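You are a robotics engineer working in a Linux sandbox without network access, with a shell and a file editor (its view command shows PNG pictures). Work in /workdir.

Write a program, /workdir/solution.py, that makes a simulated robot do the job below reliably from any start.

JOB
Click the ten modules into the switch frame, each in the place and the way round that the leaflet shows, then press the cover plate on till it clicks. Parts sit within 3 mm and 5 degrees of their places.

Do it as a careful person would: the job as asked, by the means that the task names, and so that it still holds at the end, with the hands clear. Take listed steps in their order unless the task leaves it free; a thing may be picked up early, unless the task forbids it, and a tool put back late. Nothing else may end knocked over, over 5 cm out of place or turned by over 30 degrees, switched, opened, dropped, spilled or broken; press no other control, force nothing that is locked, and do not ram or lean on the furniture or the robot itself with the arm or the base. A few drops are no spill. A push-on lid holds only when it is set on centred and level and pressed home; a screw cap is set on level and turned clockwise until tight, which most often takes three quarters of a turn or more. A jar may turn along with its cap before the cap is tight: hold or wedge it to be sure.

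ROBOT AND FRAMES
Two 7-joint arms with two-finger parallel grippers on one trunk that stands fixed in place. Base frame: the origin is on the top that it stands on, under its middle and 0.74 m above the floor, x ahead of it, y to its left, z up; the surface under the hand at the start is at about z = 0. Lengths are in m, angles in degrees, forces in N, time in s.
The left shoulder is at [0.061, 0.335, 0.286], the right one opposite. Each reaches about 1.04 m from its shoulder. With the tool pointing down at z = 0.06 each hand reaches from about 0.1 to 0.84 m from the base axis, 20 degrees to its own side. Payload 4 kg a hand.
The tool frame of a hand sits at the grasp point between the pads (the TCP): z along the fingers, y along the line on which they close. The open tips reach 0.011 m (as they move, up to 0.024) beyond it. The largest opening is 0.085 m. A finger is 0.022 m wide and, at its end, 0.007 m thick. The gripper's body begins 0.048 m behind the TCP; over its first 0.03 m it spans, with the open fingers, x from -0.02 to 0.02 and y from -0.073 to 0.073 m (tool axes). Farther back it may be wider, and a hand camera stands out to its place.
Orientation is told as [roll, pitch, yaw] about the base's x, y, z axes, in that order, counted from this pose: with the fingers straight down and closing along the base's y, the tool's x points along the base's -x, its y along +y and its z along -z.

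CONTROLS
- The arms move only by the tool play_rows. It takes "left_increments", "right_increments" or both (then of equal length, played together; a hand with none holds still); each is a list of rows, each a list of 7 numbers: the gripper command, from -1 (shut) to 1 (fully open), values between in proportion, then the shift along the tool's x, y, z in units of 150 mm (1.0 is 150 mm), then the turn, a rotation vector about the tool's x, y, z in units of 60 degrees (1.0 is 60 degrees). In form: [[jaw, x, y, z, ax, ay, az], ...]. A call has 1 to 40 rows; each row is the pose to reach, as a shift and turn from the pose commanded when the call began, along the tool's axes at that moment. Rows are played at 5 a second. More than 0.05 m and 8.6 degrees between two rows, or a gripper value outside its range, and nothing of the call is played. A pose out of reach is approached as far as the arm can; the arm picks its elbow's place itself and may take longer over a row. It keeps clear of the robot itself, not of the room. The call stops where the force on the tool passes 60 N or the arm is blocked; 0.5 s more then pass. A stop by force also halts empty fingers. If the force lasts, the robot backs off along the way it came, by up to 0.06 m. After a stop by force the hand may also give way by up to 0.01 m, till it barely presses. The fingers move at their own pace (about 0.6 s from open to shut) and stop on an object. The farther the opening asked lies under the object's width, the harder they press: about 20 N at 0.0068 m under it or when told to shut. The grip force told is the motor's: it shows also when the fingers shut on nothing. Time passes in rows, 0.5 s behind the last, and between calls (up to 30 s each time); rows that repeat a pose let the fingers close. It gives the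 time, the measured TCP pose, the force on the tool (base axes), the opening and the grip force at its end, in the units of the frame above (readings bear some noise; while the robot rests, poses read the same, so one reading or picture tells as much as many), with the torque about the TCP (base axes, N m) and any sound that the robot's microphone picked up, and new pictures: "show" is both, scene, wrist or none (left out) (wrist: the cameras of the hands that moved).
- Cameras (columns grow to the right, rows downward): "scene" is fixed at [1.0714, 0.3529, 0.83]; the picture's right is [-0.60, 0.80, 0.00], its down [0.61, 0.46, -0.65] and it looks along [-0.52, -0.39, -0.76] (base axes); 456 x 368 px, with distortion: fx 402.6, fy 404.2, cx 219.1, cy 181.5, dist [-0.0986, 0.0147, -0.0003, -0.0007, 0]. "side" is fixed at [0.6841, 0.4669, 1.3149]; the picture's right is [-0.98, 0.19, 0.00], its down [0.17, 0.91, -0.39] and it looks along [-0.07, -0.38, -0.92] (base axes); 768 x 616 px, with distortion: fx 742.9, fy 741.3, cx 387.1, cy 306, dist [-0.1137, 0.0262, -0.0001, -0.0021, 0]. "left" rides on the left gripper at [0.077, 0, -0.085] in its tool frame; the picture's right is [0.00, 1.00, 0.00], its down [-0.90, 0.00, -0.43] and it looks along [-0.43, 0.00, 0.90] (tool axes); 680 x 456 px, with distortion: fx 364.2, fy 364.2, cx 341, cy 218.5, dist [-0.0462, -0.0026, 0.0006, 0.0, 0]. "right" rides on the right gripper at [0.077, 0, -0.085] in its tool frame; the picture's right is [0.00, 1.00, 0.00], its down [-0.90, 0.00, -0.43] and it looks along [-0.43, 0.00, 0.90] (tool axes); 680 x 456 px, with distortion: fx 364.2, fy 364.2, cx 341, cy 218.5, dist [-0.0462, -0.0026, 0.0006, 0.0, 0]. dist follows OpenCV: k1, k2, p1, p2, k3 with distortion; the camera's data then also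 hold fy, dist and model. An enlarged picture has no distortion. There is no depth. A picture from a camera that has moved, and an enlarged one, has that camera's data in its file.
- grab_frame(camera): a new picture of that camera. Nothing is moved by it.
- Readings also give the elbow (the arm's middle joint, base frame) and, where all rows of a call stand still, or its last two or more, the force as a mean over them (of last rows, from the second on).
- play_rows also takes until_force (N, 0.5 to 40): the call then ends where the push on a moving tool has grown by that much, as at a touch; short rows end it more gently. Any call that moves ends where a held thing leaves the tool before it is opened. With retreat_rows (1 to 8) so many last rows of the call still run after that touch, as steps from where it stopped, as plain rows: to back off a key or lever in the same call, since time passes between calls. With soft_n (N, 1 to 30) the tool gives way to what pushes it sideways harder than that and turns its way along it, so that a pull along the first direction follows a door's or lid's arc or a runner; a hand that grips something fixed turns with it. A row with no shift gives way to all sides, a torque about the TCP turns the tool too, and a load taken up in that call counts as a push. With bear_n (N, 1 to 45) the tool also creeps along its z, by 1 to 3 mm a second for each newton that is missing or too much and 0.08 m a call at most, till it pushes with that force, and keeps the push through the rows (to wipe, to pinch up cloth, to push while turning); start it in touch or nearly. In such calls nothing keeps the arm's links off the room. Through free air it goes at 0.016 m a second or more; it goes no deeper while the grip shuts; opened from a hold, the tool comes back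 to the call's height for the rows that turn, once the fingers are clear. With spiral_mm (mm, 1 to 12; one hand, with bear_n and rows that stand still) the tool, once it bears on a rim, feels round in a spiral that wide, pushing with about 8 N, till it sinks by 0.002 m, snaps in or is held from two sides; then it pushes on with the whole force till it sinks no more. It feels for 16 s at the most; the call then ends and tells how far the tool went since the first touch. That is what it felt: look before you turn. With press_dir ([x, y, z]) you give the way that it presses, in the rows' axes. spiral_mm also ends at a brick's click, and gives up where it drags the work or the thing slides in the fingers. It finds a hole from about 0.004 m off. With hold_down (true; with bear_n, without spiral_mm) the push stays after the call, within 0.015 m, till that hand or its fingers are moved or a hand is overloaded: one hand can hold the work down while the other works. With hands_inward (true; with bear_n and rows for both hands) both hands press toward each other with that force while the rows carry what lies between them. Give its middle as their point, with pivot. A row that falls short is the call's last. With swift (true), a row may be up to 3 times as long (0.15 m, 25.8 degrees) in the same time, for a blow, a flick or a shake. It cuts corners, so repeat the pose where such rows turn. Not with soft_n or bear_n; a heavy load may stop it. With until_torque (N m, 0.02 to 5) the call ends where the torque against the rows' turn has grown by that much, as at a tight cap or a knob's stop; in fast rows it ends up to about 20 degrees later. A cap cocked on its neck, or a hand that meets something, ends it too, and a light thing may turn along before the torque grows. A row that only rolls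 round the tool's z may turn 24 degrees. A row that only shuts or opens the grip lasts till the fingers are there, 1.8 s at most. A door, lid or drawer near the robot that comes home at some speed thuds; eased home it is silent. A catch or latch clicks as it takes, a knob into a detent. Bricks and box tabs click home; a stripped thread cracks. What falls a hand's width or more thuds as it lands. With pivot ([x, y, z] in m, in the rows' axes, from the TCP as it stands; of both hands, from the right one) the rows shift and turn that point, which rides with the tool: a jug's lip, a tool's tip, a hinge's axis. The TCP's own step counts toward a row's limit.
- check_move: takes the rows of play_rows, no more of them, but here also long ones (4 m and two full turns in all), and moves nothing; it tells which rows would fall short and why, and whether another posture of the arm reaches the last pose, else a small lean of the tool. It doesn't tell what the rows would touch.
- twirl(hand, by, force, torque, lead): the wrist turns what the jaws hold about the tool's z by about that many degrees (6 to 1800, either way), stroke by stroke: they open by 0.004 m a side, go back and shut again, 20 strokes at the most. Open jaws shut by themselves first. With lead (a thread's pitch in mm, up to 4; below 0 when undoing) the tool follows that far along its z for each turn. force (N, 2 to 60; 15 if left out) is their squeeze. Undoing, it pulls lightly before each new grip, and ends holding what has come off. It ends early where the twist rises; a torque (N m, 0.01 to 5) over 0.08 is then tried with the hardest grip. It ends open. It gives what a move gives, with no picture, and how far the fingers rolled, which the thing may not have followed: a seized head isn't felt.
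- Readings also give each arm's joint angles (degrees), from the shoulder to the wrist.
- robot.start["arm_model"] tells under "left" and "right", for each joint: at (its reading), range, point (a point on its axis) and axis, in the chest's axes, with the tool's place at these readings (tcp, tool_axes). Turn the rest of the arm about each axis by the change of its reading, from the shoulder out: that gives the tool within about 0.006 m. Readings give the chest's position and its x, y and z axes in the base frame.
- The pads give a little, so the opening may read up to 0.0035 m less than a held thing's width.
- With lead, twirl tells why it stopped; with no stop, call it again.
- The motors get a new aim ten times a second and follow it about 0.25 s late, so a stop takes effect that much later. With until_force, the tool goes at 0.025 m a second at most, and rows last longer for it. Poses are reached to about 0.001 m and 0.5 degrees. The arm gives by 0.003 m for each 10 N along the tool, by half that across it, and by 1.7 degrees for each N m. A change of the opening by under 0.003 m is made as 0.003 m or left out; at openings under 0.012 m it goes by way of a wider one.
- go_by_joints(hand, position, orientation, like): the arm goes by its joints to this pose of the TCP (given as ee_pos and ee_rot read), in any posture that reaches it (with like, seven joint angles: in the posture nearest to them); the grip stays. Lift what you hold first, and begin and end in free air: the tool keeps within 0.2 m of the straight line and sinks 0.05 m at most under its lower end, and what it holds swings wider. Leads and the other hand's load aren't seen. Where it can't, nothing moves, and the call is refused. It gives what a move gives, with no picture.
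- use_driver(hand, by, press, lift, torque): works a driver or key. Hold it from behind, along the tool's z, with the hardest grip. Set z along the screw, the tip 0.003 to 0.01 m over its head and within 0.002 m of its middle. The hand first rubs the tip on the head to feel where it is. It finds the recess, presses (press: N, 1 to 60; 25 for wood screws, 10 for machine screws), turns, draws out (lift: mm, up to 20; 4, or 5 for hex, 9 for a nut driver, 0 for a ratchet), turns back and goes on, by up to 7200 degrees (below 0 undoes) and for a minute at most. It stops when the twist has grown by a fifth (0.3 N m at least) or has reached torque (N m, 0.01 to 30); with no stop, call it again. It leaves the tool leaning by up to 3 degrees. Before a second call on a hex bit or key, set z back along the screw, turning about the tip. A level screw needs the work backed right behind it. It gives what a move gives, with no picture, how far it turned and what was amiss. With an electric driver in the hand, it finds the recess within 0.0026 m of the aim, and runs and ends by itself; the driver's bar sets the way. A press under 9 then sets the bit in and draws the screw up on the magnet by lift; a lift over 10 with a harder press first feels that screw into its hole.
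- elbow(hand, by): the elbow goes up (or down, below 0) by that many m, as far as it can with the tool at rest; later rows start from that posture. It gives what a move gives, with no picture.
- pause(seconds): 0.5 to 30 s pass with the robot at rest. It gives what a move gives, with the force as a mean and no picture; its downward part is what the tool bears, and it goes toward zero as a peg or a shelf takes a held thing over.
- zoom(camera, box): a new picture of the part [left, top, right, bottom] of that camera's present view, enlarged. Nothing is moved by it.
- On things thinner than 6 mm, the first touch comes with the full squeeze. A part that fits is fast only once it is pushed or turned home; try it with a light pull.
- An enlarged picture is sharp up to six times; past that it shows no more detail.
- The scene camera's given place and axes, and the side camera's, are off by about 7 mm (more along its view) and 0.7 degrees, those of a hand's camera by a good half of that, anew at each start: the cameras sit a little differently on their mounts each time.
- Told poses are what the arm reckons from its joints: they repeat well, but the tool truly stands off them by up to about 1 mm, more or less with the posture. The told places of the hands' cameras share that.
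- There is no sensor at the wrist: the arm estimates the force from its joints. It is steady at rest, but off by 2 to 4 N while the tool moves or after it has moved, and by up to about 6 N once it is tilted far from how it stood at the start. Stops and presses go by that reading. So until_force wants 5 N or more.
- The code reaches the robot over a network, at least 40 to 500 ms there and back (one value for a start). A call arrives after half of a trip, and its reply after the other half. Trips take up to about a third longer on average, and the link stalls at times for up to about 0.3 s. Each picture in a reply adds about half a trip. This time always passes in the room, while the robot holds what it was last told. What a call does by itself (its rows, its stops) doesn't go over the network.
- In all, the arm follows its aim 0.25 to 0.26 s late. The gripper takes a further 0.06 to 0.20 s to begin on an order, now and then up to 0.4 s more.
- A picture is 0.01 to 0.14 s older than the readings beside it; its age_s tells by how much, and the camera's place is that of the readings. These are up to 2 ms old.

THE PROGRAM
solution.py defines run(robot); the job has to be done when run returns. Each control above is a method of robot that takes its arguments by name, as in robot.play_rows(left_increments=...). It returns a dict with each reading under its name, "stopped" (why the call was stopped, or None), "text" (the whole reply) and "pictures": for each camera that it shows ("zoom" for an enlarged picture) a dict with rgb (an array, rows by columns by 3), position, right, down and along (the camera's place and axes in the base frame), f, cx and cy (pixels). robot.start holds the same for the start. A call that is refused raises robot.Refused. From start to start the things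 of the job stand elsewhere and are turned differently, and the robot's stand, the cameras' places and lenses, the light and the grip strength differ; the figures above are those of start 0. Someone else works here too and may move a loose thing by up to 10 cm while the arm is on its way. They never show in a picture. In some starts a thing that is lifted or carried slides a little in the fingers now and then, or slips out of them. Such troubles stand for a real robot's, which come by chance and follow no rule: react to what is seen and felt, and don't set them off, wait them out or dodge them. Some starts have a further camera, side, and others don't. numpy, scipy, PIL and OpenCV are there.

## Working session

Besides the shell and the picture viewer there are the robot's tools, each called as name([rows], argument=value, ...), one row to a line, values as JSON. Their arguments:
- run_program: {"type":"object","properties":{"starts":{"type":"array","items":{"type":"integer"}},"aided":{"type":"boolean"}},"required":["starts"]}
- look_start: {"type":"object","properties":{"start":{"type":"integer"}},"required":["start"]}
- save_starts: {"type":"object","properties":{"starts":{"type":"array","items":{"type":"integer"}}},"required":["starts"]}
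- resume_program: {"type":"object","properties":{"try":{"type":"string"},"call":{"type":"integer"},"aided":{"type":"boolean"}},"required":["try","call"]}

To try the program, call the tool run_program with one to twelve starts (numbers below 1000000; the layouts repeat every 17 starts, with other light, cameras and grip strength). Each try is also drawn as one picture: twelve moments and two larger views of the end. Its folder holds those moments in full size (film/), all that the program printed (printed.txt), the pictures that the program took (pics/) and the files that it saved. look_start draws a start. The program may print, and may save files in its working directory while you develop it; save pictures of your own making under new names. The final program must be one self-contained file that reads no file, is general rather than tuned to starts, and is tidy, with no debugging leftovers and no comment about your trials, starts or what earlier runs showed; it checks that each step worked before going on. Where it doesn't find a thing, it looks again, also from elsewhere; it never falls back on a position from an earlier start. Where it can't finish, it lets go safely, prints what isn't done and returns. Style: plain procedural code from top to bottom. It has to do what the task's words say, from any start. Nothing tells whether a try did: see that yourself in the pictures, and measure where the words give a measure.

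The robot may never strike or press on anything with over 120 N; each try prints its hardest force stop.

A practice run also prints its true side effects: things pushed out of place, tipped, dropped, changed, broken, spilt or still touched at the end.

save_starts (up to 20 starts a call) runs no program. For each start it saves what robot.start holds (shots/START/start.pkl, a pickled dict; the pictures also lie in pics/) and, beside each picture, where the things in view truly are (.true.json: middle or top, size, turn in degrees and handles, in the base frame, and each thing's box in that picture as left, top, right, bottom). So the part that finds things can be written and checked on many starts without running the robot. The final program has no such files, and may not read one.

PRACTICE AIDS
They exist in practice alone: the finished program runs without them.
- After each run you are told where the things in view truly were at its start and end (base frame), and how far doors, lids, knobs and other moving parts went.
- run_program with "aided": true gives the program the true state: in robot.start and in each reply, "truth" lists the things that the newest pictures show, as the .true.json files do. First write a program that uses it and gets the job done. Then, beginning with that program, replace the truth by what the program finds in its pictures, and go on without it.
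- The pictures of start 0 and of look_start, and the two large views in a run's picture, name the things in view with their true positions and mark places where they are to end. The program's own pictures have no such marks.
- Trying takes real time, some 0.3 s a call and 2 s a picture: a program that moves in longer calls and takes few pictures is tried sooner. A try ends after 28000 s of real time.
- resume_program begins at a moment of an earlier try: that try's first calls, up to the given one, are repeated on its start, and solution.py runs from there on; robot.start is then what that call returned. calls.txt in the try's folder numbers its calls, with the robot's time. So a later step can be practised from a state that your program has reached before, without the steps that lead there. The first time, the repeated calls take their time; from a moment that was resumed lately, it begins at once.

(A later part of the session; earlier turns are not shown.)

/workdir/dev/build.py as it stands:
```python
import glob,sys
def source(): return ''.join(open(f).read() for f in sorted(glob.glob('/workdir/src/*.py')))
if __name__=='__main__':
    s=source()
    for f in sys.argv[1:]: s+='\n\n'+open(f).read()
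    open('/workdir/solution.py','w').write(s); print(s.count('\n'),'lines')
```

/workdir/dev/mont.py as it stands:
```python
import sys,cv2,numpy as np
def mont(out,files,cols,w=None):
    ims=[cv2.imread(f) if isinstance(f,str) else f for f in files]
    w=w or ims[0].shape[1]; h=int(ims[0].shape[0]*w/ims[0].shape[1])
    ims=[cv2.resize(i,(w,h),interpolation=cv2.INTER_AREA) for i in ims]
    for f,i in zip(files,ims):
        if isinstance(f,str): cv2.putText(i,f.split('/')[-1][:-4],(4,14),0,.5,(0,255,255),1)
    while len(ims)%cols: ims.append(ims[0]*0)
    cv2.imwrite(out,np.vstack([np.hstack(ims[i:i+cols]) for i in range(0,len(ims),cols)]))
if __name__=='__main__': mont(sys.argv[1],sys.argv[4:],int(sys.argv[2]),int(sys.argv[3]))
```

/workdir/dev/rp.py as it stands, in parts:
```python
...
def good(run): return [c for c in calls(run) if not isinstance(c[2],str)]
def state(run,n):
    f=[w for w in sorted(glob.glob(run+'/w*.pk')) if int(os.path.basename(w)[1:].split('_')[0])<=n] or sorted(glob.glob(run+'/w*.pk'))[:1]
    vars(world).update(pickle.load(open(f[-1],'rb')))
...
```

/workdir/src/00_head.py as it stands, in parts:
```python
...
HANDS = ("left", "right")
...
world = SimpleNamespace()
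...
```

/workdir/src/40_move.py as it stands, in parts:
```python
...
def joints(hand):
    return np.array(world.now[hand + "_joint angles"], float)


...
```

```bash
cd /workdir && for s in 0 16 54321; do echo == $s; grep -vE " slide | travel |vias|again |module near|flat|frame seen|plan_move|held: slip" runs/011_start$s/log.txt | cut -c1-150 | awk '{k=$3 $4 $5 $6 $7; c[k]++; if (c[k]<=3 || $3=="HEIGHT") print}' | head -75; done
```

```text
== 0
[13 46s] cal left (619.7 22.9 48.4 | -0.0 0.0) [-1.03  0.58 -1.96] [ 0.57 -0.38  0.56]
[26 86s] cal right (620.6 22.4 48.4 | -0.1 0.0) [ 0.43 -2.07  1.93] [ 0.11  0.18 -0.02]
[53 142s] PARTS 10 [(array([ 0.24 , -0.158]), array([0.01, 0.02]))]
[55 142s] plan_fit fan regulator/upright2 (647.5 -99.8 1.0 | -8.4 0.2) (0, 2) ('right', 0, array([ 19.,  57., -29.,  52.,  25.,  76., 138.]))
[71 181s] play_rows None ['heard: snap']
[71 181s] PRESS True
[75 185s] HEIGHT in slot 1.3 fan regulator/upright2 (620.7 -13.5 27.7 | 179.9 0.1)
[90 219s] play_rows stopped in row 11 (right hand): the force on the tool changed by as mu []
[93 222s] plan_fit light switch/upright (422.2 74.9 0.7 | -29.9 0.0) (0, 0) ('right', 8, array([ 23.,  57., -18.,  49.,  20.,  70., -38.]))
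[112 260s] PRESS False
[116 264s] HEIGHT in slot 2.3 light switch/upright (676.7 -13.8 29.0 | -180.0 0.0)
[121 274s] play_rows None ['heard: snap']
[121 274s] PRESS True
[122 275s] play_rows stopped in row 4 (right hand): the held thing left the tool; the comma []
[122 275s] FLANGE PRESS True
[152 337s] plan_fit light switch/upright (439.3 83.7 0.5 | 150.2 0.1) (0, 1) ('right', 0, array([ 20.,  62., -28.,  40.,  25.,  82., -38.]))
[173 377s] PRESS False
[177 381s] HEIGHT in slot 1.6 light switch/upright (654.3 -13.7 28.1 | 179.8 0.4)
[181 389s] play_rows None ['heard: snap']
[181 389s] PRESS True
[182 390s] play_rows stopped in row 4 (right hand): the held thing left the tool; the comma []
[182 390s] FLANGE PRESS True
[245 518s] plan_fit light switch/upright (571.9 187.7 0.9 | 60.0 0.0) (0, 3) ('left', 0, array([ 21.,  55., -30.,  57.,  25.,  74., 133.]))
[259 548s] play_rows stopped in row 10 (left hand): the force on the tool changed by as muc []
[262 556s] PRESS False
[266 560s] HEIGHT in slot 2.4 light switch/upright (585.9 -13.2 28.8 | 179.9 0.2)
[272 572s] play_rows stopped in row 9 (left hand): the held thing left the tool; the comman ['heard: snap']
[273 573s] play_rows stopped in row 3 (left hand): the held thing left the tool; the comman []
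[273 573s] FLANGE PRESS True
[348 744s] play_rows stopped in row 12 (left hand): the force on the tool changed by as muc []
[351 747s] plan_fit light switch/upright (487.7 245.9 0.8 | 60.1 0.0) (0, 4) ('left', 0, array([ 26.,  50., -19.,  63.,  16.,  69., -44.]))
[373 785s] HEIGHT in slot 1.2 light switch/upright (563.5 -13.4 27.7 | 180.0 0.1)
[373 785s] plan_fit indicator/upright (440.1 84.7 0.6 | 149.7 0.1) (1, 1) ('left', 0, array([ 18.,  57., -17.,  48.,  15.,  77., -32.]))
[383 803s] go_by_joints stopped (left hand): the held thing left the tool; the commanded pose  []
[383 803s] next_module_step SETBACK the module is not between the fingers
[383 803s] recovered None
[452 984s] PARTS 9 [(array([ 0.158, -0.378]), array([0.034, 0.034])), (array([0.498, 0.382]), array([0.01 , 0.346]))]
[452 984s] plan_fit blank/upright (471.6 -154.4 -0.0 | -90.3 0.0) (1, 3) ('right', 0, array([ 26.,  58., -29.,  48.,  25.,  78., -48.]))
[478 1031s] HEIGHT in slot 2.5 blank/upright (586.3 58.3 28.1 | 179.8 0.3)
[485 1043s] play_rows stopped in row 4 (right hand): the held thing left the tool; the comma []
[485 1043s] plan_fit charger/upright (572.2 188.2 0.1 | 60.0 0.0) (1, 4) ('right', 8, array([ 24.,  63., -39.,  40.,  28.,  89., 132.]))
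[506 1082s] HEIGHT in slot 1.6 charger/upright (564.8 58.7 27.9 | 180.0 0.5)
[513 1098s] play_rows stopped in row 6 (right hand): the held thing left the tool; the comma []
[513 1098s] FLANGE PRESS False
[515 1098s] HEIGHT in slot 2.0 charger/upright (564.7 58.7 28.6 | 179.9 0.1)
[515 1098s] next_module_step SETBACK the charger has not clicked in
[517 1102s] recovered None
[517 1102s] plan_fit socket/upright2 (798.6 147.2 1.1 | 33.6 0.0) (1, 2) ('left', 16, array([ 17.,  70., -37.,  23.,  26., 105., 149.]))
[539 1148s] HEIGHT in slot 1.5 socket/upright2 (619.7 58.6 27.7 | 179.9 0.3)
[539 1148s] plan_way SETBACK no free way for the arm
[539 1148s] next_module_step SETBACK no free way for the arm
[541 1155s] recovered None
[541 1155s] plan_way SETBACK no free way for the arm
[541 1155s] next_module_step SETBACK no free way for the arm
[561 1198s] plan_fit power switch/upright (616.2 276.7 0.8 | -120.0 0.0) (1, 0) ('left', 8, array([ 18.,  54., -18.,  56.,  20.,  66., -35.]))
[584 1240s] HEIGHT in slot 2.4 power switch/upright (676.7 58.3 28.5 | 179.8 0.2)
[633 1386s] PARTS 9 [(array([ 0.158, -0.378]), array([0.034, 0.034])), (array([0.668, 0.38 ]), array([0.012, 0.156])), (array([0.92 , 0.384]), array([
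[692 1545s] PARTS 9 [(array([ 0.158, -0.372]), array([0.034, 0.028]))]
[750 1704s] PARTS 9 [(array([ 0.157, -0.377]), array([0.036, 0.032]))]
[809 1871s] PARTS 9 [(array([ 0.16 , -0.372]), array([0.032, 0.028]))]
[868 2036s] PARTS 9 [(array([ 0.158, -0.376]), array([0.032, 0.034]))]
[927 2198s] PARTS 9 [(array([ 0.157, -0.377]), array([0.036, 0.032]))]
[985 2361s] PARTS 9 [(array([ 0.158, -0.372]), array([0.034, 0.028]))]
[1035 2508s] PARTS 10 [(array([ 0.158, -0.378]), array([0.034, 0.034]))]
[1035 2508s] next_module_step SETBACK no camera can look there
[1035 2508s] next_module_step SETBACK no camera can look there
[1035 2508s] next_module_step SETBACK no camera can look there
[1035 2508s] plan_cover right -30 [ 12.  66. -38.  38.  50.  56. 149.] [ 29.  44. -21.  86.  56.  43.  97.]
[1039 2516s] cover seen (858.1 -44.3 27.0 | 9.2 0.2) guess (858.7 -44.4 26.3 | 9.1 0.0) sup 1.00 205
[1041 2519s] cover seen (858.8 -44.0 26.8 | 9.2 0.2) guess (858.1 -44.3 27.0 | 9.2 0.2) sup 1.00 218
[1048 2530s] cover seen (859.0 -43.9 126.6 | 9.0 0.0) guess (858.7 -44.2 126.8 | 9.2 0.2) sup 0.89 213
[1053 2538s] cover seen (620.1 22.4 96.8 | -0.4 0.1) guess (620.1 22.4 96.6 | -0.3 0.1) sup 0.91 214
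[1056 2540s] cover seen (620.8 22.4 82.5 | 0.1 0.1) guess (620.8 22.7 82.8 | 0.1 0.1) sup 0.91 215
[1063 2550s] cover seen False guess (620.6 22.4 59.4 | -0.1 0.0) sup 0.46 237
== 16
[13 48s] cal left (351.2 241.9 48.4 | 45.0 0.0) [-5.78 -2.9  -5.4 ] [-0.31 -0.01  0.05]
[26 92s] cal right (353.1 242.1 48.3 | 45.1 0.0) [ 0.35 -1.35 -4.14] [ 0.55 -0.15 -0.07]
[58 151s] PARTS 10 [(array([0.153, 0.571]), array([0.23, 0.02])), (array([ 0.312, -0.366]), array([0.038, 0.036]))]
[60 157s] plan_fit fan regulator/upright2 (71.4 -96.9 1.1 | 145.2 0.0) (0, 2) ('left', 0, array([ 49.,  23.,  38., 121., -20.,  42., -43.]))
[79 198s] play_rows None ['heard: snap']
[79 198s] PRESS True
[83 201s] HEIGHT in slot 1.5 fan regulator/upright2 (376.9 216.6 27.9 | -134.8 0.1)
[117 274s] plan_fit light switch/upright (264.6 -13.6 0.6 | 90.1 0.0) (0, 0) ('left', 0, array([ 21.,  22.,  12., 116.,  -7.,  42., -50.]))
[138 316s] PRESS False
[142 320s] HEIGHT in slot 2.8 light switch/upright (416.5 256.2 29.6 | -134.8 0.4)
[147 331s] play_rows None ['heard: snap']
[147 331s] PRESS True
[148 333s] play_rows stopped in row 3 (left hand): the held thing left the tool; the comman []
[148 333s] FLANGE PRESS True
[174 387s] play_rows stopped in row 4 (left hand): the held thing left the tool; the comman []
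[174 387s] next_module_step SETBACK the module is not between the fingers
[174 387s] recovered None
[183 402s] PARTS 10 [(array([ 0.132, -0.278]), array([0.014, 0.012])), (array([ 0.308, -0.35 ]), array([0.026, 0.032]))]
[228 515s] plan_fit light switch/upright (431.3 85.2 0.5 | 150.4 0.1) (0, 1) ('right', 0, array([ 65.,  59.,  17.,  44., -15.,  79.,  -7.]))
[247 551s] PRESS False
[251 554s] HEIGHT in slot 2.2 light switch/upright (402.0 240.5 28.5 | -134.9 0.1)
[255 563s] play_rows None ['heard: snap']
[255 563s] PRESS True
[256 565s] play_rows stopped in row 4 (right hand): the held thing left the tool; the comma []
[256 565s] FLANGE PRESS True
[284 624s] plan_fit light switch/upright (431.8 84.3 0.6 | 150.1 0.1) (0, 3) ('right', 0, array([ 70.,  49.,  19.,  66., -16.,  68.,  -5.]))
[304 662s] PRESS False
[308 666s] HEIGHT in slot 2.5 light switch/upright (354.5 193.0 28.8 | -134.7 0.2)
[312 675s] play_rows stopped in row 5 (right hand): the held thing left the tool; the comma []
[312 675s] FLANGE PRESS True
[340 733s] play_rows stopped in row 12 (right hand): the force on the tool changed by as mu []
[369 793s] play_rows stopped in row 12 (right hand): the force on the tool changed by as mu []
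[385 823s] play_rows stopped in row 11 (right hand): the force on the tool changed by as mu []
[388 826s] plan_fit light switch/upright (295.4 -2.3 0.5 | 121.9 0.1) (0, 4) ('right', 0, array([ 65.,  45.,   7.,  72.,  -5.,  63., -12.]))
[412 868s] HEIGHT in slot 2.3 light switch/upright (338.4 177.2 28.7 | -134.9 0.1)
[417 878s] play_rows stopped in row 4 (right hand): the held thing left the tool; the comma []
[417 878s] plan_fit charger/upright (432.7 84.3 0.2 | 149.9 0.1) (1, 4) ('right', 0, array([ 71.,  48.,   6.,  65.,  -5.,  67., -19.]))
[431 902s] play_rows stopped in row 10 (right hand): the force on the tool changed by as mu []
[438 914s] HEIGHT in slot 1.7 charger/upright (287.6 228.0 28.0 | -134.6 0.2)
[444 927s] plan_fit blank/upright (141.7 209.5 0.9 | 149.9 0.0) (1, 3) None
[457 952s] plan_fit indicator/upright (309.0 -80.4 0.5 | 120.1 0.1) (1, 1) ('right', 16, array([ 71.,  49.,   6.,  66.,   1.,  50., -23.]))
[482 996s] HEIGHT in slot 2.4 indicator/upright (350.7 291.7 28.8 | -134.6 0.5)
[489 1009s] play_rows stopped in row 3 (right hand): the held thing left the tool; the comma []
[489 1009s] plan_fit socket/upright2 (560.4 200.2 1.6 | -168.7 0.0) (1, 2) ('right', 16, array([ 80.,  46.,  20.,  75., -12.,  47., -15.]))
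[496 1021s] play_rows stopped in row 5 (right hand): the held thing left the tool; the comma []
[496 1021s] next_module_step SETBACK the module is not between the fingers
[496 1021s] recovered None
[504 1033s] PARTS 10 [(array([0.138, 0.162]), array([0.014, 0.018])), (array([0.174, 0.186]), array([0.014, 0.018]))]
[506 1037s] plan_fit socket/upright2 (551.3 200.6 1.4 | -172.6 0.0) (1, 2) ('right', 8, array([ 76.,  51.,  19.,  62., -14.,  61., -14.]))
[529 1075s] HEIGHT in slot 2.4 socket/upright2 (327.1 267.9 28.7 | -134.8 0.2)
[536 1088s] plan_fit power switch/upright (460.6 563.6 1.0 | -30.3 0.0) (1, 0) ('left', -8, array([-12.,  20., -13., 121.,  -2.,  45., -44.]))
[558 1129s] HEIGHT in slot 1.2 power switch/upright (366.1 307.0 27.6 | -134.8 0.4)
[558 1129s] plan_fit blank/upright (139.5 203.9 0.0 | 150.0 0.0) (1, 3) None
[558 1129s] next_module_step SETBACK no hand can move the module
[558 1129s] recovered None
[558 1129s] plan_fit blank/upright (139.5 203.9 0.0 | 150.0 0.0) (1, 3) None
[558 1129s] next_module_step SETBACK no hand can move the module
[558 1129s] plan_fit blank/upright (139.5 203.9 0.0 | 150.0 0.0) (1, 3) None
[558 1129s] next_module_step SETBACK no hand can move the module
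[558 1129s] plan_cover left -5 [ -7.  38.   8.  85.  -7.  63. -14.] [ 24.  18.  15. 124. -13.  42. -45.]
[561 1138s] cover seen (546.5 419.4 26.6 | 30.4 0.3) guess (546.0 419.1 26.2 | 30.5 0.0) sup 0.94 280
[563 1141s] cover seen (546.3 419.2 26.8 | 30.4 0.3) guess (546.5 419.4 26.6 | 30.4 0.3) sup 1.00 254
[570 1152s] cover seen (545.6 419.1 125.8 | 30.3 0.2) guess (545.8 418.7 126.3 | 30.4 0.3) sup 1.00 192
[574 1158s] cover seen (353.0 241.7 96.5 | 44.9 0.2) guess (353.0 242.1 96.6 | 45.0 0.2) sup 1.00 192
[577 1161s] cover seen (353.0 242.5 81.9 | 45.4 0.2) guess (353.0 242.3 82.0 | 45.4 0.2) sup 0.99 192
[583 1168s] cover seen (351.2 241.2 56.8 | 45.0 0.1) guess (353.1 242.1 59.3 | 45.1 0.0) sup 0.95 270
== 54321
[13 46s] cal left (619.9 24.2 48.4 | -0.2 0.0) [-0.11 -0.92  3.38] [-0.12 -0.48  0.29]
[26 86s] cal right (619.8 22.1 48.4 | -0.0 0.0) [-0.74  1.03 -5.96] [-0.1  -0.06  0.05]
[58 151s] PARTS 10 [(array([ 0.158, -0.378]), array([0.038, 0.034])), (array([0.662, 0.391]), array([0.013, 0.254]))]
[60 156s] plan_fit fan regulator/upright2 (490.9 -95.9 1.3 | 4.1 0.0) (0, 2) ('right', 0, array([ 23.,  55., -18.,  52.,  15.,  74., -37.]))
[79 196s] play_rows None ['heard: snap']
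[79 196s] PRESS True
[83 200s] HEIGHT in slot 1.2 fan regulator/upright2 (619.8 -14.0 27.7 | 180.0 0.5)
[119 273s] next_module_step SETBACK a module is not where it was
[119 273s] recovered None
[123 278s] PARTS 10 [(array([0.36 , 0.386]), array([0.014, 0.124]))]
[135 310s] play_rows stopped in row 12 (right hand): the force on the tool changed by as mu []
[155 347s] plan_way SETBACK no free way for the arm
[155 347s] next_module_step SETBACK no free way for the arm
[155 347s] recovered None
[174 388s] plan_fit light switch/upright (345.2 147.2 0.8 | -30.1 0.1) (0, 0) ('right', 0, array([ 28.,  64.,   5.,  30.,  -5.,  85., -26.]))
[197 432s] PRESS False
[201 436s] HEIGHT in slot 2.4 light switch/upright (676.2 -14.6 29.3 | -180.0 0.6)
[207 447s] play_rows None ['heard: snap']
[207 447s] PRESS True
[208 448s] play_rows stopped in row 4 (right hand): the held thing left the tool; the comma []
[208 448s] FLANGE PRESS True
[240 519s] plan_fit light switch/upright (615.6 277.0 0.8 | 89.9 0.0) (0, 1) ('left', 0, array([ 31.,  63.,   5.,  34.,  -5.,  83., -28.]))
[258 552s] play_rows None ['heard: snap']
[258 552s] PRESS True
[262 557s] HEIGHT in slot 1.0 light switch/upright (653.9 -12.1 27.7 | 179.8 0.4)
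[281 599s] plan_fit light switch/upright (343.4 148.1 0.8 | -59.7 0.0) (0, 3) ('right', 0, array([ 28.,  50.,  -6.,  62.,   5.,  68., -34.]))
[301 642s] PRESS False
[305 646s] HEIGHT in slot 2.7 light switch/upright (586.0 -14.1 29.2 | 179.9 0.5)
[313 660s] play_rows stopped in row 4 (right hand): the held thing left the tool; the comma []
[313 660s] FLANGE PRESS True
[365 764s] plan_fit light switch/upright (401.4 -114.6 0.8 | 29.8 0.0) (0, 4) ('right', 0, array([ 17.,  50., -32.,  67.,  26.,  69., 131.]))
[387 808s] HEIGHT in slot 1.1 light switch/upright (563.6 -13.4 27.2 | 180.0 0.1)
[387 808s] plan_fit charger/upright (392.2 -16.1 -0.0 | -29.8 0.1) (1, 4) ('right', 0, array([ 26.,  56., -30.,  55.,  25.,  75., -51.]))
[408 850s] PRESS False
[412 854s] HEIGHT in slot 2.1 charger/upright (563.6 58.0 28.2 | 179.9 0.3)
[418 867s] play_rows stopped in row 4 (right hand): the held thing left the tool; the comma []
[418 867s] FLANGE PRESS True
[418 867s] plan_fit blank/upright (608.2 186.7 1.1 | 89.8 0.0) (1, 3) ('left', 0, array([ 24.,  47.,  -7.,  68.,   5.,  65., -31.]))
[439 905s] HEIGHT in slot 1.5 blank/upright (586.2 59.6 27.8 | 179.9 0.2)
[439 905s] plan_fit indicator/upright (413.9 84.9 0.6 | 149.5 0.0) (1, 1) ('left', 0, array([ 22.,  56.,  -6.,  49.,   5.,  75., -27.]))
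[462 940s] HEIGHT in slot 1.5 indicator/upright (653.3 59.6 27.6 | 179.9 0.5)
[462 940s] plan_fit socket/upright2 (707.7 -117.0 1.3 | 63.9 0.0) (1, 2) ('right', 0, array([ 30.,  62., -17.,  37.,  15.,  82., -40.]))
[481 978s] play_rows stopped in row 10 (right hand): the force on the tool changed by as mu []
[488 990s] HEIGHT in slot 2.5 socket/upright2 (619.8 57.7 28.8 | -179.8 0.3)
[494 1000s] play_rows stopped in row 8 (right hand): the force on the tool passed its limit  ['stops so far: 1, the hardest at 60 N']
[495 1001s] play_rows stopped in row 1 (right hand): the held thing left the tool; the comma ['stops so far: 1, the hardest at 60 N']
[496 1003s] play_rows None ['heard: snap', 'stops so far: 1, the hardest at 60 N']
[497 1005s] play_rows stopped in row 5 (right hand): the held thing left the tool; the comma ['stops so far: 1, the hardest at 60 N']
[497 1005s] plan_fit power switch/upright (294.7 -3.1 0.9 | -29.6 0.0) (1, 0) ('left', 0, array([ 16.,  62., -28.,  40.,  25.,  82., 147.]))
[498 1009s] go_by_joints None ['stops so far: 1, the hardest at 60 N']
[499 1010s] play_rows None ['stops so far: 1, the hardest at 60 N']
[500 1014s] go_by_joints None ['stops so far: 1, the hardest at 60 N']
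[502 1016s] play_rows None ['stops so far: 1, the hardest at 60 N']
[503 1018s] play_rows None ['stops so far: 1, the hardest at 60 N']
[506 1026s] go_by_joints None ['stops so far: 1, the hardest at 60 N']
[512 1037s] frame_as_seen SETBACK the frame could not be seen from the hand
[512 1037s] next_module_step SETBACK the frame could not be seen from the hand
[521 1052s] recovered None
[521 1052s] plan_fit power switch/upright (608.1 228.1 0.0 | -150.0 0.0) (1, 0) ('left', 0, array([ 16.,  62., -28.,  40.,  25.,  82., 147.]))
[535 1070s] frame_as_seen SETBACK the frame could not be seen from the hand
[535 1070s] next_module_step SETBACK the frame could not be seen from the hand
[544 1088s] plan_fit power switch/upright (608.8 227.6 0.0 | -120.0 0.0) (1, 0) ('left', 0, array([ 16.,  62., -28.,  40.,  25.,  82., 147.]))
[547 1091s] next_module_step SETBACK a module is not where it was
[551 1096s] PARTS 10 [(array([0.502, 0.392]), array([0.138, 0.012])), (array([0.814, 0.385]), array([0.014, 0.142]))]
[552 1100s] plan_way SETBACK no free way for the arm
[552 1100s] next_module_step SETBACK no free way for the arm
[553 1106s] plan_way SETBACK no free way for the arm
[553 1106s] next_module_step SETBACK no free way for the arm
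[569 1154s] plan_fit power switch/upright (540.2 188.2 1.0 | 60.2 0.0) (1, 0) ('left', 0, array([ 22.,  60.,  -6.,  40.,   5.,  80., -26.]))
[587 1187s] play_rows None ['heard: snap', 'stops so far: 1, the hardest at 60 N']
[591 1191s] HEIGHT in slot 1.2 power switch/upright (676.1 59.8 27.8 | 179.9 0.3)
[591 1191s] plan_cover right 30 [ 17.  61.  -6.  44.  13.  46. -15.] [ 29.  44. -22.  87.  57.  42. -83.]
[595 1201s] cover seen (862.7 -92.1 26.1 | 9.4 0.1) guess (863.3 -92.1 26.0 | 9.2 0.0) sup 0.92 200
[597 1204s] cover seen (862.9 -92.4 26.2 | 9.4 0.2) guess (862.7 -92.1 26.1 | 9.4 0.1) sup 0.99 185
[604 1215s] cover seen (863.4 -92.2 124.9 | 9.4 0.6) guess (862.7 -91.7 125.2 | 9.4 0.3) sup 0.99 159
```

```bash
cd /workdir && awk -F'[][ ]' '$2>=60 && $2<=122' runs/011_start0/log.txt | grep -vE "vias|again|plan_move" | cut -c1-165 | sed -n '6,22p;40,72p'; echo; awk -F'[][ ]' '$2>=479 && $2<=497' runs/011_start54321/log.txt | cut -c1-165
```

```text
[66 174s]  slide {} [-0.3 -0.3 -0.3] z 109.7 F [0.4, -0.7, -1.3] gap 0.0445
[67 175s]  slide {} [-0.1 -0.2 -0.1] z 109.9 F [0.9, -1.0, -0.2] gap 0.0445
[68 175s] held: slip [-0.71  0.37 -0.05] [0.  0.1 0.1] True like 0.91 sup 0.94 gap 0.0445 1
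[69 175s] frame seen [ 0.5  0.4 -0.2] 0.3
[70 178s]  slide {'step': 0.005, 'until_force': 10} [0.1 0.5 1.1] z 74.2 F [0.0, -1.4, 3.6] gap 0.0445
[71 181s] play_rows None ['heard: snap']
[71 181s]  slide {'rest': 9, 'bear_n': 25} False z 70.5 F [-8.1, -6.2, 24.4] gap 0.0445
[71 181s] PRESS True
[72 183s]  slide {'gap': 0.0525, 'rest': 0} False z 70.4 F [0.9, -0.6, 0.2] gap 0.0528
[73 185s]  slide {'step': 0.012, 'rest': 1} [ -0.3  -0.2 -16.2] z 114.2 F [-0.6, -0.5, -0.6] gap 0.0528
[74 185s] frame seen [ 0.4 -0.   0.1] 0.2
[75 185s] HEIGHT in slot 1.3 fan regulator/upright2 (620.7 -13.5 27.7 | 179.9 0.1)
[76 189s]  slide {'gap': 0.0596, 'rest': 0} False z 113.8 F [-0.6, -0.4, -0.7] gap 0.0595
[79 197s] travel right (439.8 66.3 73.3 | 123.8 40.0) q [77. 63. 28. 65. 11. 74. 60.] dq 2.3
[81 199s]  slide {'rest': 1} [ 0.   0.2 -0.5] z 54.6 F [1.2, -2.5, 1.8] gap 0.0595
[82 202s]  slide {'step': 0.005, 'until_force': 10} [0.  0.5 0. ] z 28.3 F [-0.3, -2.1, -0.1] gap 0.0595
[83 203s]  slide {'gap': 0, 'rest': 0} False z 28.3 F [-0.2, -2.1, 0.1] gap 0.0445
[104 245s]  slide {} [ 0.2 -0.6  0.6] z 111.8 F [0.5, -1.6, 0.4] gap 0.0445
[105 247s]  slide {} [-0.2  0.5 -0.4] z 110.8 F [-1.0, 0.3, 1.4] gap 0.0445
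[106 247s] held: slip [0.05 0.5  0.67] [ 0.2 -0.2  0. ] True like 0.98 sup 1.00 gap 0.0445 1
[107 247s] frame seen [-0.3  0.1  0. ] 0.3
[108 249s]  slide {} [ 0.1 -0.1  0.2] z 112.2 F [0.6, -0.5, 2.1] gap 0.0445
[109 252s]  slide {'step': 0.005, 'until_force': 10} [ 0.1 -0.2  0.4] z 75.9 F [-0.3, -1.5, 1.7] gap 0.0445
[110 254s]  slide {'rest': 9, 'bear_n': 25} False z 71.8 F [-10.0, -6.4, 25.8] gap 0.0445
[111 257s]  slide {'rest': 9, 'bear_n': 35} False z 71.8 F [-12.9, -7.9, 35.6] gap 0.0445
[112 260s]  slide {'rest': 9, 'bear_n': 45} False z 71.7 F [-17.1, -10.2, 44.9] gap 0.0445
[112 260s] PRESS False
[113 262s]  slide {'gap': 0.0525, 'rest': 0} False z 72.0 F [0.1, -1.7, 2.3] gap 0.0528
[114 264s]  slide {'step': 0.012, 'rest': 1} [ -0.9   0.3 -34.9] z 96.4 F [1.5, -1.2, 1.3] gap 0.0528
[115 264s] frame seen [-0.2 -0.2  0.1] 0.2
[116 264s] HEIGHT in slot 2.3 light switch/upright (676.7 -13.8 29.0 | -180.0 0.0)
[117 266s]  slide {'gap': 0.0376, 'rest': 0} False z 96.4 F [1.6, -1.2, 1.3] gap 0.0376
[118 267s]  slide {} [-0.5 -0.6 -0. ] z 104.1 F [0.8, -0.4, 1.0] gap 0.0376
[119 269s]  slide {} [0.1 0.  0.1] z 104.2 F [0.3, -0.4, 1.1] gap 0.0376
[120 271s]  slide {'step': 0.005, 'until_force': 10} [0.1 0.4 0.5] z 84.6 F [0.6, 0.7, 1.4] gap 0.0376
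[121 274s] play_rows None ['heard: snap']
[121 274s]  slide {'rest': 9, 'bear_n': 25} False z 79.4 F [-6.2, -2.8, 23.3] gap 0.0439
[121 274s] PRESS True
[122 275s] play_rows stopped in row 4 (right hand): the held thing left the tool; the comma []
[122 275s]  slide {'step': 0.012, 'rest': 1} [  1.6  -1.8 -33.1] z 105.6 F [0.3, 0.0, 0.1] gap 0.0376
[122 275s] FLANGE PRESS True

[479 974s]  slide {} [ 0.2 -1.   0. ] z 109.8 F [-0.2, 0.5, -0.2] gap 0.0444
[480 975s]  slide {} [0.  0.6 0.5] z 110.3 F [0.3, -1.0, 0.1] gap 0.0444
[481 978s] play_rows stopped in row 10 (right hand): the force on the tool changed by as mu []
[481 978s]  slide {'step': 0.005, 'until_force': 10} [ 0.3 -0.1  1.5] z 74.8 F [1.6, -0.3, 1.7] gap 0.0444
[482 981s]  slide {'rest': 9, 'bear_n': 25} False z 73.7 F [-6.5, -5.5, 24.2] gap 0.0444
[483 983s]  slide {'rest': 9, 'bear_n': 35} False z 70.0 F [-9.9, -8.8, 34.5] gap 0.0444
[484 986s]  slide {'rest': 9, 'bear_n': 45} False z 70.0 F [-11.9, -10.3, 43.3] gap 0.0444
[484 986s] PRESS False
[485 988s]  slide {'gap': 0.0524, 'rest': 0} False z 68.7 F [0.1, -0.3, 1.8] gap 0.0529
[486 990s]  slide {'step': 0.012, 'rest': 1} [ -1.7  -0.4 -31. ] z 97.7 F [0.7, -0.5, 0.4] gap 0.052
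[487 990s] frame seen [-0.  -0.3 -0.1] 0.1
[488 990s] HEIGHT in slot 2.5 socket/upright2 (619.8 57.7 28.8 | -179.8 0.3)
[489 992s]  slide {'gap': 0.0376, 'rest': 0} False z 97.3 F [0.7, -0.8, 0.6] gap 0.038
[490 993s]  slide {} [-0.5  0.2  0. ] z 102.5 F [0.5, -1.3, 0.7] gap 0.038
[491 994s]  slide {} [ 1.  -0.2 -0.3] z 102.2 F [0.3, -1.1, 1.0] gap 0.038
[492 996s]  slide {} [-0.5  0.3  0.8] z 103.3 F [-0.1, -1.7, 1.6] gap 0.038
[493 998s]  slide {'step': 0.005, 'until_force': 10} [ 0.5 -0.3 -0.3] z 82.2 F [-0.3, 0.1, 0.6] gap 0.038
[494 1000s] play_rows stopped in row 8 (right hand): the force on the tool passed its limit  ['stops so far: 1, the hardest at 60 N']
[494 1000s]  slide {'rest': 9, 'bear_n': 25} False z 79.1 F [-0.7, 0.4, 3.2] gap 0.0444
[495 1001s] play_rows stopped in row 1 (right hand): the held thing left the tool; the comma ['stops so far: 1, the hardest at 60 N']
[495 1001s]  slide {'rest': 9, 'bear_n': 35} False z 81.1 F [-0.5, -0.9, 0.6] gap 0.0373
[496 1003s] play_rows None ['heard: snap', 'stops so far: 1, the hardest at 60 N']
[496 1003s]  slide {'rest': 9, 'bear_n': 45} False z 77.0 F [-16.0, -7.7, 44.8] gap 0.0455
[496 1003s] PRESS True
[497 1005s] play_rows stopped in row 5 (right hand): the held thing left the tool; the comma ['stops so far: 1, the hardest at 60 N']
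[497 1005s]  slide {'step': 0.012, 'rest': 1} [ -0.3  -3.6 -40. ] z 97.0 F [-1.0, 0.0, 0.9] gap 0.0375
[497 1005s] FLANGE PRESS True
[497 1005s] plan_fit power switch/upright (294.7 -3.1 0.9 | -29.6 0.0) (1, 0) ('left', 0, array([ 16.,  62., -28.,  40.,  25.,  82., 147.]))
```

```bash
cd /workdir && python3 - <<'E'
import sys; sys.path.insert(0,'dev')
from rp import *
C=good('runs/011_start0')
for i in (70,71,72,73,112,113,114,115,117,118,119):
    n,a,r=C[i]; rows=a.get('right_increments')
    print(i,n,{k:v for k,v in a.items() if 'incr' not in k},rows and (len(rows),np.round(rows[-1],3)),r['t'],r['right_ee_pos'],r['right_contact_force'],[l for l in r['text'].split('\n') if not l.startswith(('t:','left','chest','right_'))][:4])
E
grep -E "step': 0.012, 'rest': 1" runs/010_start54321/log.txt
```

```text
70 play_rows {'until_force': 10} (10, array([-1.   , -0.001,  0.001,  0.245, -0.005, -0.002, -0.003])) 178.3 [0.6203, -0.0132, 0.0742] [0.0, -1.4, 3.6] ["right joints allow a turn about the tool's z of: [350.0, -50.0]"]
71 play_rows {'bear_n': 25, 'press_dir': [0.0017453283658983088, -0.0034906460986589443, 0.9999923845803574]} (10, array([-1.,  0.,  0.,  0.,  0.,  0.,  0.])) 181.0 [0.6209, -0.0134, 0.0705] [-8.1, -6.2, 24.4] ["right joints allow a turn about the tool's z of: [350.0, -50.0]", 'heard: snap']
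72 play_rows {} (1, array([0.232, 0.   , 0.   , 0.   , 0.   , 0.   , 0.   ])) 183.0 [0.6209, -0.0135, 0.0704] [0.9, -0.6, 0.2] ["right joints allow a turn about the tool's z of: [350.0, -50.0]"]
73 play_rows {} (7, array([ 0.232, -0.   ,  0.   , -0.4  ,  0.   ,  0.   , -0.   ])) 185.1 [0.6205, -0.0138, 0.1142] [-0.6, -0.5, -0.6] ["right joints allow a turn about the tool's z of: [350.0, -40.0]"]
112 play_rows {'bear_n': 45, 'press_dir': [-0.15298583628403806, 0.0017247830261244426, 0.9882268762890363]} (10, array([-1.,  0.,  0.,  0.,  0.,  0.,  0.])) 259.6 [0.6743, -0.0131, 0.0717] [-17.1, -10.2, 44.9] ["right joints allow a turn about the tool's z of: [170.0, -230.0]"]
113 play_rows {} (1, array([0.232, 0.   , 0.   , 0.   , 0.   , 0.   , 0.   ])) 261.8 [0.6741, -0.0131, 0.072] [0.1, -1.7, 2.3] ["right joints allow a turn about the tool's z of: [160.0, -230.0]"]
114 play_rows {} (7, array([ 0.232, -0.   ,  0.   , -0.4  ,  0.   ,  0.   , -0.   ])) 263.9 [0.664, -0.0129, 0.0964] [1.5, -1.2, 1.3] ["right joints allow a turn about the tool's z of: [160.0, -230.0]"]
115 zoom {'camera': 'right', 'box': [0, 66, 547, 456]} None 263.9 [0.664, -0.0129, 0.0964] [1.5, -1.2, 1.3] ['1.09 times; it has an f, cx and cy of its own']
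117 play_rows {} (1, array([-0.117,  0.   ,  0.   ,  0.   ,  0.   ,  0.   ,  0.   ])) 265.8 [0.664, -0.0128, 0.0964] [1.6, -1.2, 1.3] ["right joints allow a turn about the tool's z of: [160.0, -230.0]"]
118 play_rows {} (4, array([-0.117,  0.141,  0.006, -0.031, -0.   , -0.   ,  0.   ])) 267.3 [0.6838, -0.0143, 0.1041] [0.8, -0.4, 1.0] ["right joints allow a turn about the tool's z of: [160.0, -220.0]"]
119 play_rows {} (3, array([-0.117,  0.003, -0.004,  0.   ,  0.   ,  0.   , -0.002])) 268.6 [0.6844, -0.0137, 0.1042] [0.3, -0.4, 1.1] ["right joints allow a turn about the tool's z of: [160.0, -220.0]"]
[28 599s]  slide {'step': 0.012, 'rest': 1} [ -0.5   0.6 -11.3] z 121.1 F [-0.1, 1.2, 1.1] gap 0.0529
[62 656s]  slide {'step': 0.012, 'rest': 1} [ -1.7   2.7 -16.7] z 112.9 F [-1.3, 0.5, 1.9] gap 0.0529
[96 707s]  slide {'step': 0.012, 'rest': 1} [ -1.7   2.8 -20.2] z 110.3 F [-3.2, 1.7, 1.8] gap 0.0529
[130 763s]  slide {'step': 0.012, 'rest': 1} [ -3.9   0.6 -19. ] z 112.7 F [0.0, 0.6, 0.6] gap 0.0529
```

```bash
cd /workdir && R=runs/011_start0; awk -F'[][ ]' '$2>=379 && $2<=390' $R/log.txt | cut -c1-200; awk -F'[][ ]' '$2>=1028 && $2<=1035' $R/log.txt | cut -c1-220 | head; ls $R/v38[4-9]* $R/v47[0-9]* $R/v58[0-4]* $R/v103[0-5]* $R/v106*; python3 - <<'E'
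import sys; sys.path.insert(0,'dev')
from rp import *
C=good('runs/011_start0')
for i in (381,382,383):
    n,a,r=C[i]; print(i,n,a.get('position'),r['t'],r['left_ee_pos'],r['left_finger_gap'],r['stopped'])
E
```

```text
[379 796s]  slide {'gap': 0, 'rest': 0} False z 47.1 F [1.6, 0.2, 1.8] gap 0.0445
[380 798s]  slide {'step': 0.012, 'rest': 0} [-0.7  0.2 -0.4] z 106.7 F [0.8, -1.2, -0.9] gap 0.0445
[380 798s] vias 2
[383 803s] go_by_joints stopped (left hand): the held thing left the tool; the commanded pose  []
[383 803s] travel left (654.4 58.3 131.7 | -0.1 0.1) q [ 18.  57. -17.  48.  15.  77. -32.] dq 1.2
[383 803s] next_module_step SETBACK the module is not between the fingers
[383 803s] recovered None
[384 805s] travel left (605.9 60.5 345.1 | -0.0 18.5) q [ 27.  30.  -8.  63.  15.  73. -36.] dq 0.5
[386 809s] travel left (270.1 430.1 375.6 | 56.3 0.0) q [ -9. -12.  13. 104.   3.  88. -35.] dq 1.8
[387 811s] travel right (321.0 -159.9 307.9 | -79.9 18.5) q [  27.    9.  -24.  100.   18.   84. -135.] dq 0.8
[388 811s] module near [ 0.329 -0.205] None judged [(-2.0, 0.5), (-2.0, 0.5), (-2.0, 0.5)]
[389 814s] travel right (270.1 -229.9 375.6 | -113.5 0.0) q [   9.  -12.  -13.  104.   -3.   88. -134.] dq 0.5
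[390 818s] travel left (312.5 276.3 307.1 | 60.0 18.5) q [  7.  -8. -24. 116.  16.  72. -96.] dq 1.1
[1028 2497s] travel right (236.8 -349.5 299.4 | 20.1 6.5) q [-18. -13. -12. 119.   0.  79.  26.] dq 0.5
[1029 2497s] module near [ 0.158 -0.378] None judged [(0.12, 0.48), (0.19, 0.32), (0.03, 0.44)]
[1030 2500s] travel right (374.5 -340.1 345.9 | 0.1 18.5) q [-18. -13. -12. 113.  -5.  61.   8.] dq 2.7
[1032 2503s] travel right (236.8 -349.5 299.4 | 20.1 6.5) q [-18. -13. -12. 119.   0.  79.  26.] dq 1.4
[1033 2503s] module near [ 0.158 -0.378] None judged [(-0.02, 0.48), (0.05, 0.34), (-0.06, 0.43)]
[1034 2508s] travel right (389.6 -317.5 299.4 | 100.1 6.5) q [-32.   5. -44. 104.  11.  72.  85.] dq 2.8
[1035 2508s] module near [ 0.404 -0.4  ] (0, 'upright', array([ 419.5, -405.9,   15.5]), '(419.5 -405.9 -0.0 | 180.0 0.1)') judged [(0.87, 0.52), (0.86, 0.51), (0.58, 0.39)]
[1035 2508s] PARTS 10 [(array([ 0.158, -0.378]), array([0.034, 0.034]))]
[1035 2508s] next_module_step SETBACK no camera can look there
[1035 2508s] recovered None
runs/011_start0/v1031_324_wide.jpg
runs/011_start0/v1033_325_mod.jpg
runs/011_start0/v1035_326_mod.jpg
runs/011_start0/v1063_334_cover.jpg
runs/011_start0/v106_36_held.jpg
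runs/011_start0/v385_84_wide.jpg
runs/011_start0/v388_85_mod.jpg
runs/011_start0/v477_114_frame.jpg
runs/011_start0/v478_115_slot.jpg
runs/011_start0/v583_134_frame.jpg
runs/011_start0/v584_135_slot.jpg
381 go_by_joints [0.5206313003345857, 0.011544285906006186, 0.16418671789650946] 799.4 [0.5204, 0.0117, 0.1639] 0.0445 None
382 go_by_joints [0.5764061336724065, 0.14114094544625733, 0.1359034536082641] 801.0 [0.5758, 0.1409, 0.1351] 0.0445 None
383 go_by_joints [0.6544405138099034, 0.05830825093473239, 0.1317422752998736] 803.1 [0.6543, 0.0585, 0.13] 0.0 stopped (left hand): the held thing left the tool; the commanded pose is now the measured one
```

```bash
cd /workdir && R=runs/011_start0; python3 dev/mont.py /tmp/m.png 3 520 $R/v385_84_wide.jpg $R/v477_114_frame.jpg $R/v584_135_slot.jpg $R/v1035_326_mod.jpg $R/v1063_334_cover.jpg $(ls runs/011_start54321/v51[0-2]*held.jpg | tail -1)
```

```text
(no output)
```

View /tmp/m.png

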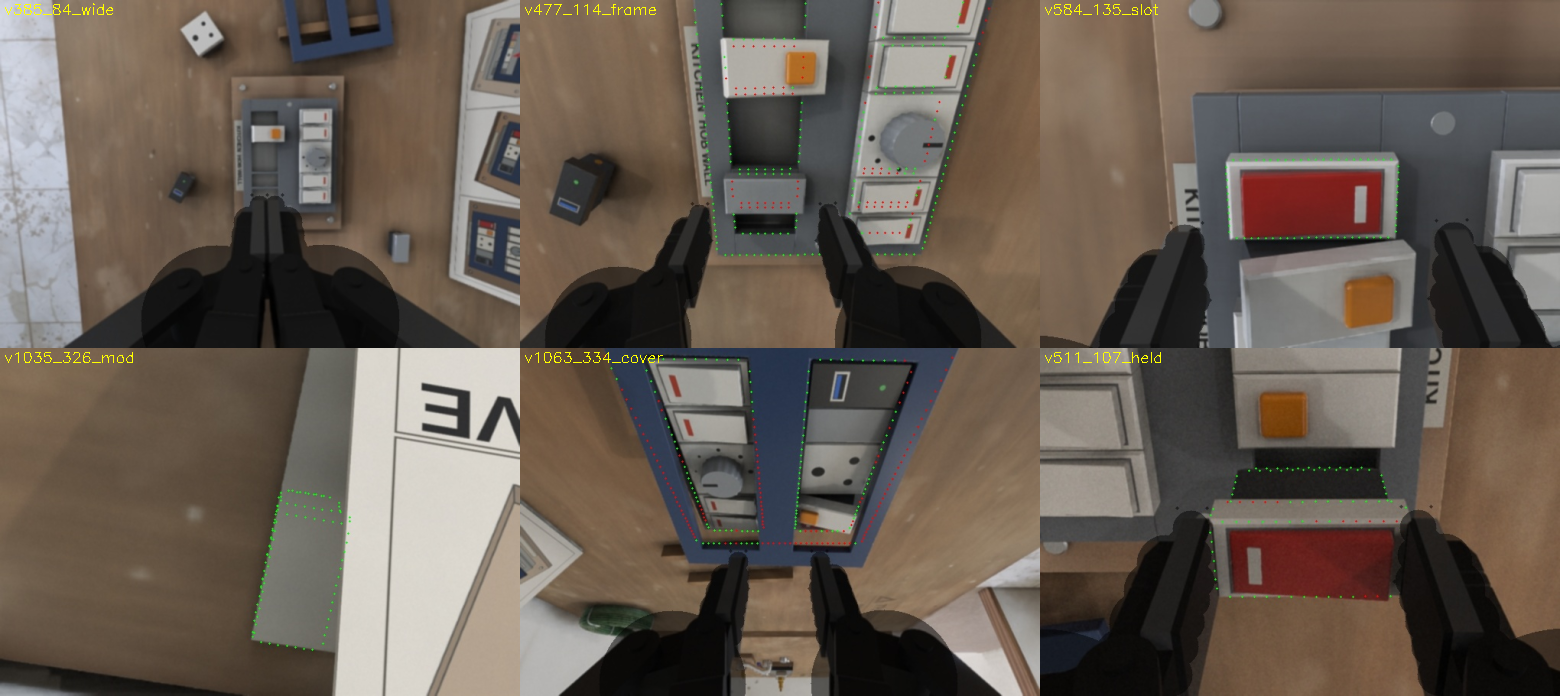

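```bash
cd /workdir && cat > dev/t2.py <<'E'
from rp import *
import __main__; __main__.SimpleNamespace=SimpleNamespace
import time
for run,n in (('runs/011_start0',539),('runs/011_start54321',155),('runs/011_start54321',552)):
    C=good(run); state(run,n); world.now=dict(C[n][2])
    print(run,n,[(h,joints(h)) for h in HANDS],world.parked)
    os.system("awk -F'[][ ]' '$2>=%d && $2<=%d' %s/log.txt | cut -c1-170"%(n-1,n+2,run))
E
python3 dev/t2.py; grep -h vias runs/011_*/log.txt | awk '{print $4}' | sort | uniq -c; grep -hc " travel " runs/011_*/log.txt
```

```text
[538 1148s] frame seen [-1.  -0.1 -0.2] 0.1
[539 1148s] HEIGHT in slot 1.5 socket/upright2 (619.7 58.6 27.7 | 179.9 0.3)
[539 1148s] plan_move None/side (248.4 -21.2 8.9 | -24.0 84.6) right tilt 40 w 0.0446 gap 0.06 cost 5.2 -> upright (420.0 84.0 0.0 | -30.0 0.0)
[539 1148s] plan_way SETBACK no free way for the arm
[539 1148s] travel SETBACK no free way for the arm
[539 1148s] next_module_step SETBACK no free way for the arm
[540 1154s]  slide {'gap': 0.0588, 'rest': 0} False z 102.1 F [0.2, 0.2, 1.1] gap 0.0588
[541 1155s]  slide {'step': 0.012, 'rest': 1} [-18.7   0.1 -54.6] z 104.7 F [0.1, 0.3, 0.7] gap 0.0588
[541 1155s] recovered None
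[541 1155s] plan_move None/side (248.4 -21.2 8.9 | -24.0 84.6) right tilt 40 w 0.0446 gap 0.06 cost 5.3 -> upright (420.0 84.0 0.0 | -30.0 0.0)
[541 1155s] plan_way SETBACK no free way for the arm
[541 1155s] travel SETBACK no free way for the arm
[541 1155s] next_module_step SETBACK no free way for the arm
[154 347s]  slide {'step': 0.012, 'rest': 1} [ 0.  -0.2 -0.3] z 71.1 F [0.0, -2.6, -0.1] gap 0.0596
[155 347s] again charger/upright (392.2 -16.1 -0.0 | -29.8 0.1) judged [(1.0, 0.8), (1.0, 0.8)]
[155 347s] plan_move None/side (415.1 -129.7 9.0 | -198.0 84.6) left tilt -40 w 0.0446 gap 0.06 cost 6.6 -> upright (612.0 232.0 0.0 | -120.0 0.0)
[155 347s] plan_way SETBACK no free way for the arm
[155 347s] travel SETBACK no free way for the arm
[155 347s] next_module_step SETBACK no free way for the arm
[155 347s] recovered None
[155 347s] plan_move None/side (302.8 -183.5 8.9 | 76.5 84.6) right tilt -40 w 0.0446 gap 0.06 cost 5.4 -> upright (344.0 148.0 0.0 | 150.0 0.0)
[156 355s]  slide {'gap': 0.0596, 'rest': 0} False z 71.0 F [0.4, -2.4, -0.4] gap 0.0596
[156 355s] vias 2
[551 1096s] module near [0.61  0.233] (0, 'side', array([608.3, 231.1,  10.5]), '(600.5 217.9 9.0 | 59.5 84.6)') judged [(1.0, 0.74), (0.45, 0.73), (0.48, 0.69)]
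[551 1096s] PARTS 10 [(array([0.502, 0.392]), array([0.138, 0.012])), (array([0.814, 0.385]), array([0.014, 0.142]))]
[551 1096s] plan_move None/side (600.5 217.9 9.0 | 59.5 84.6) left tilt 40 w 0.0446 gap 0.06 cost 4.2 -> upright (600.0 188.0 0.0 | -120.0 0.0)
[552 1100s] play_rows None ['stops so far: 1, the hardest at 60 N']
[552 1100s]  slide {'gap': 0.0596, 'rest': 0} False z 307.1 F [0.2, 4.1, 3.8] gap 0.0596
[552 1100s] plan_way SETBACK no free way for the arm
[552 1100s] travel SETBACK no free way for the arm
[552 1100s] next_module_step SETBACK no free way for the arm
[552 1100s] recovered None
[552 1100s] plan_move None/side (600.5 217.9 9.0 | 59.5 84.6) left tilt 40 w 0.0446 gap 0.06 cost 4.7 -> upright (600.0 188.0 0.0 | -120.0 0.0)
[553 1106s] play_rows None ['stops so far: 1, the hardest at 60 N']
[553 1106s]  slide {'gap': 0.0596, 'rest': 0} False z 307.1 F [0.2, 4.1, 3.8] gap 0.0596
[553 1106s] plan_way SETBACK no free way for the arm
[553 1106s] travel SETBACK no free way for the arm
[553 1106s] next_module_step SETBACK no free way for the arm
[553 1106s] recovered None
[553 1106s] plan_move None/side (600.5 217.9 9.0 | 59.5 84.6) left tilt 40 w 0.0446 gap 0.06 cost 4.5 -> upright (600.0 188.0 0.0 | -120.0 0.0)
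[554 1112s] play_rows None ['stops so far: 1, the hardest at 60 N']
[554 1112s]  slide {'gap': 0.0596, 'rest': 0} False z 307.1 F [0.2, 4.1, 3.9] gap 0.0596
[554 1112s] plan_way SETBACK no free way for the arm
[554 1112s] travel SETBACK no free way for the arm
[554 1112s] next_module_step SETBACK no free way for the arm
[554 1112s] recovered None
[554 1112s] plan_move None/side (600.5 217.9 9.0 | 59.5 84.6) left tilt -30 w 0.0446 gap 0.06 cost 5.7 -> upright (540.0 188.0 0.0 | -120.0 0.0)
runs/011_start0 539 [('left', array([ 21.7,  81.3, -30.6,   1.4,  23.2, 113.7, 155.5])), ('right', array([  7.6, -11.3, -13.2, 103.4,  -2.7,  87.5, 133.9]))] {'right'}
runs/011_start54321 155 [('left', array([ -9.4, -11.9,  12.2, 103.9,   2.7,  87.6,  -9.9])), ('right', array([  6.6,  68.8, -17.7,  62.2, -21.9,  90.6, 139. ]))] {'left'}
runs/011_start54321 552 [('left', array([  3.6,  24.3,  10.9,  78.5, -22.5,  71.3,  72.3])), ('right', array([ 42.1, -12. ,  12.6, 104.1,   2.7,  87.5, -39.2]))] {'right'}
     84 1
     21 2
      2 3
365
98
106
```

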